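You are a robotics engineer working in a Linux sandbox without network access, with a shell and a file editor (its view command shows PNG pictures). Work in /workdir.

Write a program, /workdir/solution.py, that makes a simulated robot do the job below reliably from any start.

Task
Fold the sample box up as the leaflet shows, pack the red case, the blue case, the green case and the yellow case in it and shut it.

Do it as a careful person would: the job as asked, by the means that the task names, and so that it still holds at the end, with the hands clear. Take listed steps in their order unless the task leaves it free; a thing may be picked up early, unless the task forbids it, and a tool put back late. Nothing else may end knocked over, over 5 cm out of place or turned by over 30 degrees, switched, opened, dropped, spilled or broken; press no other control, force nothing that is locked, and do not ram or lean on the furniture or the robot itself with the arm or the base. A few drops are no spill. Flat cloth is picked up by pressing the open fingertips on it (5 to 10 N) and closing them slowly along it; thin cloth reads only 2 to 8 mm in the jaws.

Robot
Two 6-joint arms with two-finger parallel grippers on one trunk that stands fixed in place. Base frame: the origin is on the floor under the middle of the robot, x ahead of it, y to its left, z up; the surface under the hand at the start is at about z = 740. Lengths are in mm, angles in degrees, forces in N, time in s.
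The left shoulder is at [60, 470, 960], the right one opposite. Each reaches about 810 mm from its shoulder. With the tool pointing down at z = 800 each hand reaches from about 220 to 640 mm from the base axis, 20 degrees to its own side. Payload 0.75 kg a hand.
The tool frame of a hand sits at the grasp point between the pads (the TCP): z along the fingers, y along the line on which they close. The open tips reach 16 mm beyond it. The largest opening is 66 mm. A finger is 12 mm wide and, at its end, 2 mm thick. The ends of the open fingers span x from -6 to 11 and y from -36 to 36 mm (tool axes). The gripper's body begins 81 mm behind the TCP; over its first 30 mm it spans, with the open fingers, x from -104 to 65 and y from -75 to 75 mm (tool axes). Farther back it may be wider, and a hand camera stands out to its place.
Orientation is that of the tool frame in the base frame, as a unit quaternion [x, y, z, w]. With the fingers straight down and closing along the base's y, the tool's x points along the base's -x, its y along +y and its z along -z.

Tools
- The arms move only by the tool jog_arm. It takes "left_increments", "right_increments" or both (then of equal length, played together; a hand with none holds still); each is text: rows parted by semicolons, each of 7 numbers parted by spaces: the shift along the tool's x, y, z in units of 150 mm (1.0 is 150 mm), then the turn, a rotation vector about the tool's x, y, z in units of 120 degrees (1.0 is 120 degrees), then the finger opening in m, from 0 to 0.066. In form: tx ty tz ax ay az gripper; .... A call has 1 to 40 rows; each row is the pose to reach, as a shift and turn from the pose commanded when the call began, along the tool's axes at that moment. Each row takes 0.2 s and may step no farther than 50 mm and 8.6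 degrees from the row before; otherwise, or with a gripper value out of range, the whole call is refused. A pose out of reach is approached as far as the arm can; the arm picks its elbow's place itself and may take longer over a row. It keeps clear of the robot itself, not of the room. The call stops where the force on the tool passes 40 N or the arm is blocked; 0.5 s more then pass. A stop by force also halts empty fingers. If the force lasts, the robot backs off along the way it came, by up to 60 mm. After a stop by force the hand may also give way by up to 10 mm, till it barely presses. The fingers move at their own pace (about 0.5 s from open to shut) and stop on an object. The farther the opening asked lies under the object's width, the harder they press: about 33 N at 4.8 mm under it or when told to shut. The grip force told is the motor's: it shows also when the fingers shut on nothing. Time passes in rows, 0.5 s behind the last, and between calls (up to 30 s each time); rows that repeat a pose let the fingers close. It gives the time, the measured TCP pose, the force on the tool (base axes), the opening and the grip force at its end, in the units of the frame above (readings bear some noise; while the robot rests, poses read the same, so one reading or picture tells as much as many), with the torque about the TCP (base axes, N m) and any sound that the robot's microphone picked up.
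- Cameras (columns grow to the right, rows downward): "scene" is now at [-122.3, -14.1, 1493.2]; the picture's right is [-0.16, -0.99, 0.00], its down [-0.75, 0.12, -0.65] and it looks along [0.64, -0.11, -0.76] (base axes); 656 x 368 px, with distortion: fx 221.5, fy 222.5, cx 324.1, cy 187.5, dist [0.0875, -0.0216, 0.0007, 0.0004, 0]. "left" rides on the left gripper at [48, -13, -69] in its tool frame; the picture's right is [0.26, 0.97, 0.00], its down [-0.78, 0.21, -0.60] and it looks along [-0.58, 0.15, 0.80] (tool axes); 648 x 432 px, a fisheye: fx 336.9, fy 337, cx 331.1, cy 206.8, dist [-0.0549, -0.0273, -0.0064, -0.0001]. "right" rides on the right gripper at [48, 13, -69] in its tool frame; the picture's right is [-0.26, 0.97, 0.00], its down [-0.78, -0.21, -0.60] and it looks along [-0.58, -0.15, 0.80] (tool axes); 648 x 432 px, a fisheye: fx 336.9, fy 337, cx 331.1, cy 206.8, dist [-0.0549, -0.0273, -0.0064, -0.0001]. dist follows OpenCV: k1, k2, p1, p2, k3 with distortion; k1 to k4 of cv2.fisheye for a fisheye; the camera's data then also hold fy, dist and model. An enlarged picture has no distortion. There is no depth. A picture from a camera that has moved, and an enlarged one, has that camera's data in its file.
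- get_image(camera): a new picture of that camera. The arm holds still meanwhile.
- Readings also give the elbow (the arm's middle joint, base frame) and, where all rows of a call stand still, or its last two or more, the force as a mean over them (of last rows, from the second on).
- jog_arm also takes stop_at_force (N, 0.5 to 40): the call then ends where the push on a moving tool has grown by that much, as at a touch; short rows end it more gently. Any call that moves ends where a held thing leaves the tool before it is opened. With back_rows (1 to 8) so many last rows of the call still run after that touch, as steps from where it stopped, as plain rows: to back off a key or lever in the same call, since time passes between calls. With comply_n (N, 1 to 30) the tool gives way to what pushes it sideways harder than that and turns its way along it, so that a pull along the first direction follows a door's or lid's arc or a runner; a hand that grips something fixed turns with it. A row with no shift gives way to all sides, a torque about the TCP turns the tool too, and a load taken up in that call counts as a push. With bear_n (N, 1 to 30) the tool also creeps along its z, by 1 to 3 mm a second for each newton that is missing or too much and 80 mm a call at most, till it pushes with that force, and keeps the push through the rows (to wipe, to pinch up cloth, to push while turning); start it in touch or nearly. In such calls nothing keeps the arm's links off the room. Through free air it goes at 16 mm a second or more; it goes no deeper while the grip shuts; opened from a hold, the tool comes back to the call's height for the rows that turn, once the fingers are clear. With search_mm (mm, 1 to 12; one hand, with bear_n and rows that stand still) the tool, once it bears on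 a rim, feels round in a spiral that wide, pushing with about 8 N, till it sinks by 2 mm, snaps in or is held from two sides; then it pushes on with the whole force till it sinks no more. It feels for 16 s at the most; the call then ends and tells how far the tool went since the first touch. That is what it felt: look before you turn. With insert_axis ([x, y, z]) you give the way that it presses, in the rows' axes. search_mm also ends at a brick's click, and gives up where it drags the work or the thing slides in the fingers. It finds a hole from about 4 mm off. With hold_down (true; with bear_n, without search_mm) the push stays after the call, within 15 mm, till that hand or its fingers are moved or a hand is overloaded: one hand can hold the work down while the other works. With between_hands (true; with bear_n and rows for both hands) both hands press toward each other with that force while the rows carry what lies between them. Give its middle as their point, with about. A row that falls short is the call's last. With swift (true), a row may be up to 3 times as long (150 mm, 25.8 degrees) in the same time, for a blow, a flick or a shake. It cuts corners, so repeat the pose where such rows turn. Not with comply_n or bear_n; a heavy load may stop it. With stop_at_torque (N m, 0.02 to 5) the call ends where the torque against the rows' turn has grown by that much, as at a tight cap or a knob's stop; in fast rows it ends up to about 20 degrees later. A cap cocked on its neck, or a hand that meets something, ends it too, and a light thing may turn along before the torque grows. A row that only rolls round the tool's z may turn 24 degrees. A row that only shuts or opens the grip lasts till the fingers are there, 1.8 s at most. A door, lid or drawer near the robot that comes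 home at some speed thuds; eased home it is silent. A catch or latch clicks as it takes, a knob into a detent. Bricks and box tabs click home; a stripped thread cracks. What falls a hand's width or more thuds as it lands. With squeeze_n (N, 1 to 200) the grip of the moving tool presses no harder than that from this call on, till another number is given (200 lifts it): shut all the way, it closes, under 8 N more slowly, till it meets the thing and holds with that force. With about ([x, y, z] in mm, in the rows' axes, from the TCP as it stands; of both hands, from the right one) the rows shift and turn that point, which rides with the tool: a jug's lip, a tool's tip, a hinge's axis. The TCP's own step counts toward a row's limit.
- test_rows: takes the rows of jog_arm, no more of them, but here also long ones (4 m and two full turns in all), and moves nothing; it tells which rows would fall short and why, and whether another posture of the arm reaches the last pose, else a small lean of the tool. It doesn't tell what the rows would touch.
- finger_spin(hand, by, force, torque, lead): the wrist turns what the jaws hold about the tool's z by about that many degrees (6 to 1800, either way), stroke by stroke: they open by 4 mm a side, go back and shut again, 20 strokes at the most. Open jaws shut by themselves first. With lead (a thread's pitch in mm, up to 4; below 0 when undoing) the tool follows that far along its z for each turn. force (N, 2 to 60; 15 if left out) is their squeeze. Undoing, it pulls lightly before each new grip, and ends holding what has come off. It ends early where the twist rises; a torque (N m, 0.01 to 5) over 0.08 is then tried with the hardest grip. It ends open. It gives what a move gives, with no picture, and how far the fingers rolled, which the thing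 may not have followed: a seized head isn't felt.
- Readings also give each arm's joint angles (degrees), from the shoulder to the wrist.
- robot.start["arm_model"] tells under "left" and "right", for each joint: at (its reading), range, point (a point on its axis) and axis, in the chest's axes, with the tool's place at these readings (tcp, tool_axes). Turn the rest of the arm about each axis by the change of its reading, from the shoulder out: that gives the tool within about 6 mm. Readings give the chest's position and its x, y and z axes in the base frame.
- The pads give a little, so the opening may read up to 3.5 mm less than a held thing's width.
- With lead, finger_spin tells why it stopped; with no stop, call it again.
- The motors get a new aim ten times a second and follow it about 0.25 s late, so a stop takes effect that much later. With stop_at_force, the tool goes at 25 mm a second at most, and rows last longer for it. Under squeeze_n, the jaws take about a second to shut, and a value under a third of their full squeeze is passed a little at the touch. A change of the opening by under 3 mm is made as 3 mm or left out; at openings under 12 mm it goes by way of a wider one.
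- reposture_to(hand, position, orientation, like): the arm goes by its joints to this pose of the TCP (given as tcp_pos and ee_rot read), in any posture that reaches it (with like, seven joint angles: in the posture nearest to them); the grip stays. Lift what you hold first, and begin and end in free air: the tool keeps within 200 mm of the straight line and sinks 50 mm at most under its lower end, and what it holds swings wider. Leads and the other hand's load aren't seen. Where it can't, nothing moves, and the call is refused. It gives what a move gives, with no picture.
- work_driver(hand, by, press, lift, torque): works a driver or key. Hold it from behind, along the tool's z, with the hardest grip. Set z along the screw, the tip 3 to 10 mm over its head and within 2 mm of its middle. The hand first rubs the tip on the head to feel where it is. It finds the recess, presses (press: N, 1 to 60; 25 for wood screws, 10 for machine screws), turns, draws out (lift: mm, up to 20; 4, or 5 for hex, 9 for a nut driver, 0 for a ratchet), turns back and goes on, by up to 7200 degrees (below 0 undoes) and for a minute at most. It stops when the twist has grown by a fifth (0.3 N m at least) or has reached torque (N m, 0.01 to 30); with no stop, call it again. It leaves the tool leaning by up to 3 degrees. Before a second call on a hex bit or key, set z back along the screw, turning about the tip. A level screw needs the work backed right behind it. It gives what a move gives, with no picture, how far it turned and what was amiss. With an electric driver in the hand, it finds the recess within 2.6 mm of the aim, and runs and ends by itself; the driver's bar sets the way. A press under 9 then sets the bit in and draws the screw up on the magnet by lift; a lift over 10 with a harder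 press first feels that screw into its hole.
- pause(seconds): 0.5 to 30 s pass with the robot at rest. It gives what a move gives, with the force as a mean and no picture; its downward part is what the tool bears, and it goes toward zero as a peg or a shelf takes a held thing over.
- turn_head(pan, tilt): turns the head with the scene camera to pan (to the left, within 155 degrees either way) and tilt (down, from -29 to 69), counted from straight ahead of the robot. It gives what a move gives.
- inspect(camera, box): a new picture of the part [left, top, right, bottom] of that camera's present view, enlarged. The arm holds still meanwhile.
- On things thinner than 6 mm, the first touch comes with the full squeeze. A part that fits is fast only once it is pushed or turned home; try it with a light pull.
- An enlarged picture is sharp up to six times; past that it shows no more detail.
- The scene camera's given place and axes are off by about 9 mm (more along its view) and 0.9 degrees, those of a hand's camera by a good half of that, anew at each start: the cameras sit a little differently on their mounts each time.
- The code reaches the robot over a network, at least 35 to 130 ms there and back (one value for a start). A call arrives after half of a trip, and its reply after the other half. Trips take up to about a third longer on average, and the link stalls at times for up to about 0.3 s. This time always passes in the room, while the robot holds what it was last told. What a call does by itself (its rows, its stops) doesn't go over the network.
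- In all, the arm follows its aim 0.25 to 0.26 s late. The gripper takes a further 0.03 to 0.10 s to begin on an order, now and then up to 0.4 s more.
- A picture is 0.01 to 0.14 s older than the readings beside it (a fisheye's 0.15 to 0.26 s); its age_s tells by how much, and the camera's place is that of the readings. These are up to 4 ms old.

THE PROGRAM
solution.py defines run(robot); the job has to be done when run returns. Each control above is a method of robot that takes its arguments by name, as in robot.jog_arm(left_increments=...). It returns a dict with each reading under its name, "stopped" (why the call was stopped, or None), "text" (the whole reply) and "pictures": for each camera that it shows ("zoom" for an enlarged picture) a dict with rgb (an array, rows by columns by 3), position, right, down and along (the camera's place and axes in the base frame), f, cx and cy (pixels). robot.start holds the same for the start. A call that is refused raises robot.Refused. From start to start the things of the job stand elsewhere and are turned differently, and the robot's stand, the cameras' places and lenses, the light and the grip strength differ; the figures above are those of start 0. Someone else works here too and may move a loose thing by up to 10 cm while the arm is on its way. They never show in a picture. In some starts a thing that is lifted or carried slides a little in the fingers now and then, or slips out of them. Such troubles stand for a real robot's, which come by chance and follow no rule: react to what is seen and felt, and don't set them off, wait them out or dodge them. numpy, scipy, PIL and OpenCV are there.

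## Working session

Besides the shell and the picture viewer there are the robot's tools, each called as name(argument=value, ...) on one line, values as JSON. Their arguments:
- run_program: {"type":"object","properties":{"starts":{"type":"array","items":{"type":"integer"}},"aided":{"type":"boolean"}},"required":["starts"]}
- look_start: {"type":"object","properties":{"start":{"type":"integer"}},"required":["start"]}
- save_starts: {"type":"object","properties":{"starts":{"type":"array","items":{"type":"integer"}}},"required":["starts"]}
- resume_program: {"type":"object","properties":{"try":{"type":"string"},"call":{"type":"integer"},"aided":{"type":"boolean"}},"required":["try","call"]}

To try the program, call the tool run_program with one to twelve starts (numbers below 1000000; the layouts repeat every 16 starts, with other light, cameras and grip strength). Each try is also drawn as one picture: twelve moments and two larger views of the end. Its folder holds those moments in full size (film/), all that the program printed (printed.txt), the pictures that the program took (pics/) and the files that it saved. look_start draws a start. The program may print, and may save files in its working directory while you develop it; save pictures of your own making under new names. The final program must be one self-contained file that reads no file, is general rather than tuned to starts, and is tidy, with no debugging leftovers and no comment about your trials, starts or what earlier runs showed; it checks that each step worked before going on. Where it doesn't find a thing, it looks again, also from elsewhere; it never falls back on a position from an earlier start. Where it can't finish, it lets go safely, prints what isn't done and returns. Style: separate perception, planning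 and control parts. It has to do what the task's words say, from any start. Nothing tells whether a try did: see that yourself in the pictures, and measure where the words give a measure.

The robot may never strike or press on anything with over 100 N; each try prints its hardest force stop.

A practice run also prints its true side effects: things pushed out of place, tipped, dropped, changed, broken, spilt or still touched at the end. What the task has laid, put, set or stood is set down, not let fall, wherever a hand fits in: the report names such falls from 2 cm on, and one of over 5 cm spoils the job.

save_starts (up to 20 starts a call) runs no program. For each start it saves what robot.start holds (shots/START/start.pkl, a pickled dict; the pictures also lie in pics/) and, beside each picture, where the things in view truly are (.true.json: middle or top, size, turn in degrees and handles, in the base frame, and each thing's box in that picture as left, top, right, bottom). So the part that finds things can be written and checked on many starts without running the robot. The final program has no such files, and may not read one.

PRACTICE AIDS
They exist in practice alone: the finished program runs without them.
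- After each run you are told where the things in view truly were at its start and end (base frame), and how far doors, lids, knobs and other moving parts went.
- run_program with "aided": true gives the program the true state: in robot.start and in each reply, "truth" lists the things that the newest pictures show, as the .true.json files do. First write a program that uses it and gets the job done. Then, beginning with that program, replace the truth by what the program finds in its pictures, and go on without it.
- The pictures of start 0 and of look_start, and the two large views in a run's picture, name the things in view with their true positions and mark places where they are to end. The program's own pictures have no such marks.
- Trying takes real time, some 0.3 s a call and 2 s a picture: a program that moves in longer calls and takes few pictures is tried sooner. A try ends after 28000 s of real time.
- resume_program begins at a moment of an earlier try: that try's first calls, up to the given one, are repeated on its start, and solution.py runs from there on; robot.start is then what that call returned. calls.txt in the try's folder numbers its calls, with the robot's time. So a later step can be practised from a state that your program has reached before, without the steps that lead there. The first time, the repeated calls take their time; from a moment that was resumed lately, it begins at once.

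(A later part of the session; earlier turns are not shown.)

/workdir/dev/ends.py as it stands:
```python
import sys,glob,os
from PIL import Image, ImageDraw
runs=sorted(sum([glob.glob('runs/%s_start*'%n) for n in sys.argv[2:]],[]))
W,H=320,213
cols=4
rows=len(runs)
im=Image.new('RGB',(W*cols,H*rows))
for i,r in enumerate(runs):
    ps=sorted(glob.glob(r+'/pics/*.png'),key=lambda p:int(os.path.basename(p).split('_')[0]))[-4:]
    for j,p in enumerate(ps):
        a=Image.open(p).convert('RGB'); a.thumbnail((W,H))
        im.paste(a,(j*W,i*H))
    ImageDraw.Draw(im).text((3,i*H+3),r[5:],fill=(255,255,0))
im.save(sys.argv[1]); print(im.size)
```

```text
Measured: side- 20 degrees.
Measured: side- 86 degrees.
Done: side-.
Measured: back ear+ 94 degrees.
Done: back ear+.
Measured: back ear- 91 degrees.
Done: back ear-.
Measured: front ear+ 82 degrees.
Done: front ear+.
Measured: front ear- 81 degrees.
Done: front ear-.
Measured: front 1, top 10, inner 3 degrees.
Measured: front 50, top 58, inner 25 degrees.
Measured: front 90, top 86, inner 89 degrees.
Measured: front 90, top 95, inner 82 degrees.
Done: front.
Done: red.
Done: blue.
Done: green.
Done: yellow.
Done: checking the cases.
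Measured: wing- 32 degrees.
Measured: wing- 93 degrees.
Done: wing-.
Measured: wing+ 24 degrees.
Measured: wing+ 101 degrees.
Done: wing+.
Measured: flap 29 degrees.
Measured: flap 64 degrees.
Done: flap.
Done: checking the cases again.
Measured: back 5, lid 0, flap 62 degrees.
Measured: back 39, lid 2, flap 58 degrees.
Measured: back 87, lid 95, flap 89 degrees.
Done: lid.

start 20013: the program ran to its end; ended at 1631 s after 889 calls; force stops 0; side effects: none; picture: runs/150_start20013/film.png
truly, at the start (base frame, mm): sample box middle [346.0, -18.0, 741.0], turned 5.0 degrees; red case middle [544.0, -477.0, 749.0], turned 180.0 degrees; sample box inside top [346.0, -16.0, 743.0], turned 5.0 degrees; blue case middle [479.0, -336.0, 749.0], turned -168.0 degrees; green case middle [419.0, 388.0, 749.0], turned -29.0 degrees; yellow case middle [660.0, 243.0, 749.0], turned 155.0 degrees; sample box inner wall middle [358.0, -168.0, 741.0], turned to 0.0 degrees (shut 90.0, open 0.0); sample box wall top middle [356.0, -142.0, 741.0], turned to -0.0 degrees (shut 90.0, open 0.0); sample box front wall middle [354.0, -117.0, 741.0], turned to -0.0 degrees (shut 90.0, open 0.0); sample box back wall middle [338.0, 81.0, 741.0], turned to -0.0 degrees (shut 90.0, open 0.0); sample box lid middle [331.0, 175.0, 741.0], turned to 0.0 degrees (shut 90.0, open 0.0); sample box right front ear middle [468.0, -110.0, 741.0], turned to -0.0 degrees (shut 90.0, open 0.0); sample box left front ear middle [241.0, -128.0, 741.0], turned to -0.0 degrees (shut 90.0, open 0.0); sample box left lid wing middle [227.0, 169.0, 741.0], turned to 0.0 degrees (shut 90.0, open 0.0); sample box left back ear middle [225.0, 71.0, 741.0], turned to 0.0 degrees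 (shut 90.0, open 0.0); sample box right lid wing middle [434.0, 186.0, 741.0], turned to 0.0 degrees (shut 90.0, open 0.0)
truly, at the end (base frame, mm): yellow case middle [336.0, -4.0, 752.0], turned 95.0 degrees; sample box wall top middle [382.0, -103.0, 787.0], turned to 88.7 degrees (shut 90.0, open 0.0); sample box front wall middle [382.0, -107.0, 764.0], turned to 89.3 degrees (shut 90.0, open 0.0); sample box inner wall middle [381.0, -100.0, 765.0], turned to 90.4 degrees (shut 90.0, open 0.0); sample box lid flap middle [381.0, -95.0, 770.0], turned to 87.4 degrees (shut 90.0, open 0.0)
truly, parts that move: sample box inner wall turns from 90 (shut) to 0 (open) degrees: 0 at the start, -0.1 to 111.2 on the way, 90.4 at the end; sample box wall top turns from 90 (shut) to 0 (open) degrees: -0 at the start, -0 to 98 on the way, 88.7 at the end; sample box front wall turns from 90 (shut) to 0 (open) degrees: -0 at the start, -0.2 to 90.6 on the way, 89.3 at the end; sample box back wall turns from 90 (shut) to 0 (open) degrees: -0 at the start, -0.3 to 90.6 on the way, 87.2 at the end; sample box lid turns from 90 (shut) to 0 (open) degrees: 0 at the start, -0.9 to 92 on the way, 92 at the end; sample box right front ear turns from 90 (shut) to 0 (open) degrees: -0 at the start, -32 to 141.7 on the way, 89.6 at the end; sample box left front ear turns from 90 (shut) to 0 (open) degrees: -0 at the start, -19.6 to 138.9 on the way, 89.6 at the end; sample box left lid wing turns from 90 (shut) to 0 (open) degrees: 0 at the start, 0 to 159.1 on the way, 93.7 at the end
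Done: looking round.
Measured: side+ 9 degrees.
Measured: side+ 13 degrees.
Measured: side+ 86 degrees.
Done: side+.
Measured: side- 21 degrees.
Measured: side- 83 degrees.
Done: side-.
Measured: back ear+ 91 degrees.
Done: back ear+.
Measured: back ear- 90 degrees.
Done: back ear-.
Measured: front ear+ 84 degrees.
Done: front ear+.
Measured: front ear- 80 degrees.
Done: front ear-.
Measured: front -0, top 9, inner 5 degrees.
Measured: front 50, top 69, inner 15 degrees.
Measured: front 88, top 80, inner 98 degrees.
Measured: front 88, top 87, inner 91 degrees.
Done: front.
Done: red.
A move was cut short (stopped in row 7 (right hand): the held thing left the tool; the commanded pose is now the measured one).
Done: blue.
Done: green.
Done: yellow.
Done: checking the cases.
Measured: wing- 22 degrees.
Measured: wing- 92 degrees.
Done: wing-.
Measured: wing+ 7 degrees.
Measured: wing+ 20 degrees.
Measured: wing+ 102 degrees.
Done: wing+.
Measured: flap 25 degrees.
Measured: flap 66 degrees.
Done: flap.
Done: checking the cases again.
Measured: back 7, lid -1, flap 65 degrees.
Measured: back 41, lid 0, flap 65 degrees.
Measured: back 88, lid 93, flap 63 degrees.
Done: lid.

start 20015: the program ran to its end; ended at 1595 s after 820 calls; force stops 0; side effects: none; picture: runs/150_start20015/film.png
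truly, at the start (base frame, mm): sample box middle [353.0, -50.0, 741.0], turned 32.0 degrees; red case middle [488.0, -337.0, 749.0], turned -137.0 degrees; sample box inside top [352.0, -49.0, 743.0], turned 32.0 degrees; blue case middle [491.0, -461.0, 749.0], turned 74.0 degrees; green case middle [399.0, 306.0, 749.0], turned -23.0 degrees; yellow case middle [511.0, 247.0, 749.0], turned -82.0 degrees; sample box inner wall middle [432.0, -179.0, 741.0], turned to 0.0 degrees (shut 90.0, open 0.0); sample box wall top middle [419.0, -157.0, 741.0], turned to -0.0 degrees (shut 90.0, open 0.0); sample box front wall middle [405.0, -135.0, 741.0], turned to -0.0 degrees (shut 90.0, open 0.0); sample box left front ear middle [309.0, -197.0, 741.0], turned to -0.0 degrees (shut 90.0, open 0.0); sample box right lid wing middle [339.0, 171.0, 741.0], turned to 0.0 degrees (shut 90.0, open 0.0); sample box right back ear middle [398.0, 93.0, 741.0], turned to 0.0 degrees (shut 90.0, open 0.0); sample box lid middle [252.0, 114.0, 741.0], turned to 0.0 degrees (shut 90.0, open 0.0); sample box leaflet middle [675.0, -180.0, 873.0], turned -88.0 degrees; sample box back wall middle [301.0, 34.0, 741.0], turned to -0.0 degrees (shut 90.0, open 0.0); sample box right front ear middle [504.0, -77.0, 741.0], turned to -0.0 degrees (shut 90.0, open 0.0)
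truly, at the end (base frame, mm): sample box middle [419.0, -73.0, 741.0], turned 11.0 degrees; blue case middle [383.0, -100.0, 752.0], turned 102.0 degrees; yellow case middle [373.0, -48.0, 752.0], turned -78.0 degrees; sample box wall top middle [433.0, -145.0, 787.0], turned to 88.1 degrees (shut 90.0, open 0.0); sample box front wall middle [434.0, -148.0, 764.0], turned to 89.3 degrees (shut 90.0, open 0.0); sample box inner wall middle [432.0, -141.0, 765.0], turned to 91.0 degrees (shut 90.0, open 0.0); sample box lid flap middle [432.0, -137.0, 767.0], turned to 86.2 degrees (shut 90.0, open 0.0); sample box left side middle [329.0, -91.0, 764.0], turned to 89.2 degrees (shut 90.0, open 0.0); sample box left lid wing middle [334.0, -85.0, 769.0], turned to 96.0 degrees (shut 90.0, open 0.0); notebook middle [666.0, 490.0, 774.0], turned -95.0 degrees; sample box lid middle [417.0, -66.0, 786.0], turned to 93.4 degrees (shut 90.0, open 0.0); stack of paper middle [671.0, 500.0, 756.0], turned -88.0 degrees; letter tray middle [666.0, 500.0, 772.0], turned -89.0 degrees
truly, parts that move: sample box inner wall turns from 90 (shut) to 0 (open) degrees: 0 at the start, -0.1 to 109.9 on the way, 91 at the end; sample box wall top turns from 90 (shut) to 0 (open) degrees: -0 at the start, -0 to 98 on the way, 88.1 at the end; sample box front wall turns from 90 (shut) to 0 (open) degrees: -0 at the start, -0.3 to 90.6 on the way, 89.3 at the end; sample box left front ear turns from 90 (shut) to 0 (open) degrees: -0 at the start, -21.1 to 138.6 on the way, 89.6 at the end; sample box right lid wing turns from 90 (shut) to 0 (open) degrees: 0 at the start, 0 to 172 on the way, 101.2 at the end; sample box right back ear turns from 90 (shut) to 0 (open) degrees: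 0 at the start, -40.9 to 158.1 on the way, 89.4 at the end; sample box lid turns from 90 (shut) to 0 (open) degrees: 0 at the start, -0.9 to 93.4 on the way, 93.4 at the end; sample box back wall turns from 90 (shut) to 0 (open) degrees: -0 at the start, -0.6 to 90.6 on the way, 87.3 at the end
Done: looking round.
Measured: side+ 18 degrees.
Measured: side+ 55 degrees.
Measured: side+ 84 degrees.
Done: side+.
Measured: side- 17 degrees.
Measured: side- 84 degrees.
Done: side-.
Measured: back ear+ 93 degrees.
Done: back ear+.
Measured: back ear- 90 degrees.
Done: back ear-.
Measured: front ear+ 2 degrees.
Measured: front ear+ 80 degrees.
Done: front ear+.
Measured: front ear- 81 degrees.
Done: front ear-.
Measured: front -0, top 9, inner 6 degrees.
Measured: front 50, top 72, inner 7 degrees.
Measured: front 90, top 81, inner 97 degrees.
Measured: front 89, top 98, inner 81 degrees.
Done: front.
Done: red.
Done: blue.
A move was cut short (stopped in row 6 (left hand): the held thing left the tool; the commanded pose is now the measured one).
Done: green.
Done: yellow.
Done: checking the cases.
Measured: wing- 26 degrees.
Measured: wing- 95 degrees.
Done: wing-.
Measured: wing+ 24 degrees.
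Measured: wing+ 101 degrees.
Done: wing+.
Measured: flap 23 degrees.
Measured: flap 67 degrees.
Done: flap.
Done: checking the cases again.
Measured: back 6, lid -0, flap 66 degrees.
Measured: back 38, lid 3, flap 63 degrees.
Measured: back 89, lid 93, flap 80 degrees.
Done: lid.
```

```bash
cd /workdir && ls && python3 dev/ends.py /tmp/x.png 150; grep -n "def packed" -A32 src/*.py | head -80
```

```text
build.py
built.py
built_135.py
built_143.py
built_150.py
dev
geo0.py
geo1.py
look.png
m1.png
m2.png
out.txt
pics
rect.png
runs
s.png
shots
solution.py
src
src_078
src_089
src_100
src_117
src_124
src_132
src_135
src_143
src_150
src_old
start0
true_poses.npy
(1280, 2556)
src/plan.py:482:def packed_pose(colour):
src/plan.py-483-    return pose((*CASE_SPOTS[colour], CARD))
src/plan.py-484-
src/plan.py-485-
src/plan.py-486-def put_strokes(colour, hand):
src/plan.py-487-    for lean, yaw in itertools.product(CASE_LEANS[:5], (0, 180)):
src/plan.py-488-        T = packed_pose(colour) @ pose(R=rz(yaw)) @ case_grip(lean)
src/plan.py-489-        yield Stroke(hand, cost=abs(lean), put=[Way(T, 52)])
src/plan.py-490-
src/plan.py-491-
src/plan.py-492-class Task:
src/plan.py-493-    """The ways in which one hand may do a piece of work, and in which the other may hold the box meanwhile.
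src/plan.py-494-    clear(stroke) tells whether a holder keeps off the box; the arms stay the gap apart."""
src/plan.py-495-
src/plan.py-496-    def __init__(self, workers, holders=(), clear=lambda stroke: True, gap=22, lever_cost=0.0):
src/plan.py-497-        self.workers, self.holders, self.gap, self.lever_cost = list(workers), list(holders), gap, lever_cost
src/plan.py-498-        self.clear = functools.cache(clear)
src/plan.py-499-        self.apart = functools.cache(hands_apart)
src/plan.py-500-
src/plan.py-501-    def margins(self, strokes, boxes, room):
src/plan.py-502-        return np.array([stroke.margin(boxes, room) for stroke in strokes]).reshape(-1, len(boxes))
src/plan.py-503-
src/plan.py-504-    def go_together(self, worker, holder, box):
src/plan.py-505-        if worker.hand == holder.hand or not self.clear(holder) or self.apart(worker, holder) < self.gap:
src/plan.py-506-            return False
src/plan.py-507-        held = arm_points(holder.hand, box @ holder.runs["press"][-1].tool, 0)
src/plan.py-508-        return all(arms_apart(held, arm_points(worker.hand, box @ T, opening)) >= self.gap for T, opening in worker.keys)
src/plan.py-509-
src/plan.py-510-    @functools.cached_property
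src/plan.py-511-    def levers(self):
src/plan.py-512-        """How far each holder is from the line along which each worker pushes."""
src/plan.py-513-        tips = np.array([apply(holder.first.tool, TIP) for holder in self.holders])
src/plan.py-514-        return np.array([np.abs(apply(inverse(worker.frame), tips)[:, 1]) for worker in self.workers])
--
src/skills.py:233:    def packed(self):
src/skills.py-234-        """The poses in the box frame of the cases that lie upright and well within it."""
src/skills.py-235-        poses = {colour: inverse(self.estimate.box) @ case for colour, case in self.room.cases.items() if lies_flat(case)}
src/skills.py-236-        return {colour: pose(CARD * UP) @ T for colour, T in poses.items()
src/skills.py-237-                if not distance_to_block(apply(T, case_block())[:, :2], vec(-74, -57), vec(74, 62)).any()}
src/skills.py-238-
src/skills.py-239-    def look_down_on(self, xy):
src/skills.py-240-        """Bring a hand's camera over a point of the table. Gives the hand, or None."""
src/skills.py-241-        options = [(hand, tip_at((*xy, TABLE_Z + 95), leaning(bearing(hand, (*xy, 0)), lean, roll)))
src/skills.py-242-                   for lean in (0, 15, 30, 45) for hand in sorted(SIDE, key=lambda h: -SIDE[h] * xy[1]) for roll in (0, 180, 90, -90)]
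src/skills.py-243-        for hand, tool in options:
src/skills.py-244-            if joint_margin(hand, tool) > 4 and self.room_at(hand, tool, WIDE_OPEN) > 0:
src/skills.py-245-                self.travel(hand, tool, WIDE_OPEN)
src/skills.py-246-                return hand
src/skills.py-247-        return None
src/skills.py-248-
src/skills.py-249-    def search_case(self, colour):
src/skills.py-250-        """Find a case whichever way up it lies: with the head's camera where it slipped and on the whole table,
src/skills.py-251-        then with a hand's camera from above."""
src/skills.py-252-        free = self.room.distances > 8
src/skills.py-253-        places = [self.astray.pop(colour)] if colour in self.astray else []
src/skills.py-254-        places.append(self.estimate.box[:2, 3])
src/skills.py-255-        sightings = [self.case_view(colour, "scene", points).locate(free) for points in [around(xy, 160) for xy in places] + [TABLE]]
src/skills.py-256-        print("   sightings", sightings)  # dev
src/skills.py-257-        places = [xy for xy, area in sightings if area > 900] + [xy for xy, area in sightings if 150 < area <= 900] + places
src/skills.py-258-        for xy in places + [vec(x, y) for x in (330, 560) for y in (-380, -130, 130, 380)]:
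src/skills.py-259-            from_head = self.case_view(colour, "scene", around(xy, 130))
src/skills.py-260-            hand = self.look_down_on(xy)
src/skills.py-261-            if hand:
src/skills.py-262-                views = [from_head, self.case_view(colour, hand, around(xy, 75))]
src/skills.py-263-                self.park(hand)
src/skills.py-264-                near = np.hypot(MAP_X[:, None] - xy[0], MAP_Y - xy[1]) < 110
src/skills.py-265-                case, area = max((fit_case(views, view.locate(free & near)[0]) for view in views), key=lambda fit: fit[1])
```

```bash
cd /workdir && ls runs | tail -14 && cat runs/150_start20000/printed.txt | tail -60; wc -l src/*
```

```text
148_start4003
149_start4003
150_start112
150_start20000
150_start20001
150_start20003
150_start20005
150_start20006
150_start20007
150_start20010
150_start20012
150_start20013
150_start20015
150_start6005
Done: looking round.
Measured: side+ 18 degrees.
Measured: side+ 83 degrees.
Done: side+.
Measured: side- 19 degrees.
Measured: side- 84 degrees.
Done: side-.
Measured: back ear+ 91 degrees.
Done: back ear+.
Measured: back ear- 92 degrees.
Done: back ear-.
Measured: front ear+ 81 degrees.
Done: front ear+.
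Measured: front ear- 81 degrees.
Done: front ear-.
Measured: front 4, top 0, inner -1 degrees.
Measured: front 0, top 5, inner 10 degrees.
Measured: front 50, top 74, inner 3 degrees.
Measured: front 88, top 74, inner 103 degrees.
Measured: front 89, top 89, inner 90 degrees.
Done: front.
A move was cut short (stopped in row 1 (right hand): the held thing left the tool; the commanded pose is now the measured one).
Done: red.
Done: blue.
Done: green.
Done: yellow.
Done: checking the cases.
Measured: wing- 27 degrees.
Measured: wing- 93 degrees.
Done: wing-.
Measured: wing+ 24 degrees.
Measured: wing+ 100 degrees.
Done: wing+.
Measured: flap 20 degrees.
Measured: flap 67 degrees.
Done: flap.
Stopped: no hand can take the blue case out of the way. Not done: checking the cases again, lid.
      0 src/__pycache__
     93 src/armmodel.py
    133 src/boxmodel.py
    241 src/control.py
    114 src/geom.py
      6 src/head.txt
     16 src/main.py
    723 src/plan.py
    706 src/skills.py
    202 src/track.py
    490 src/vision.py
     15 src/work.py
   2739 totalwc: src/__pycache__: Is a directory
```

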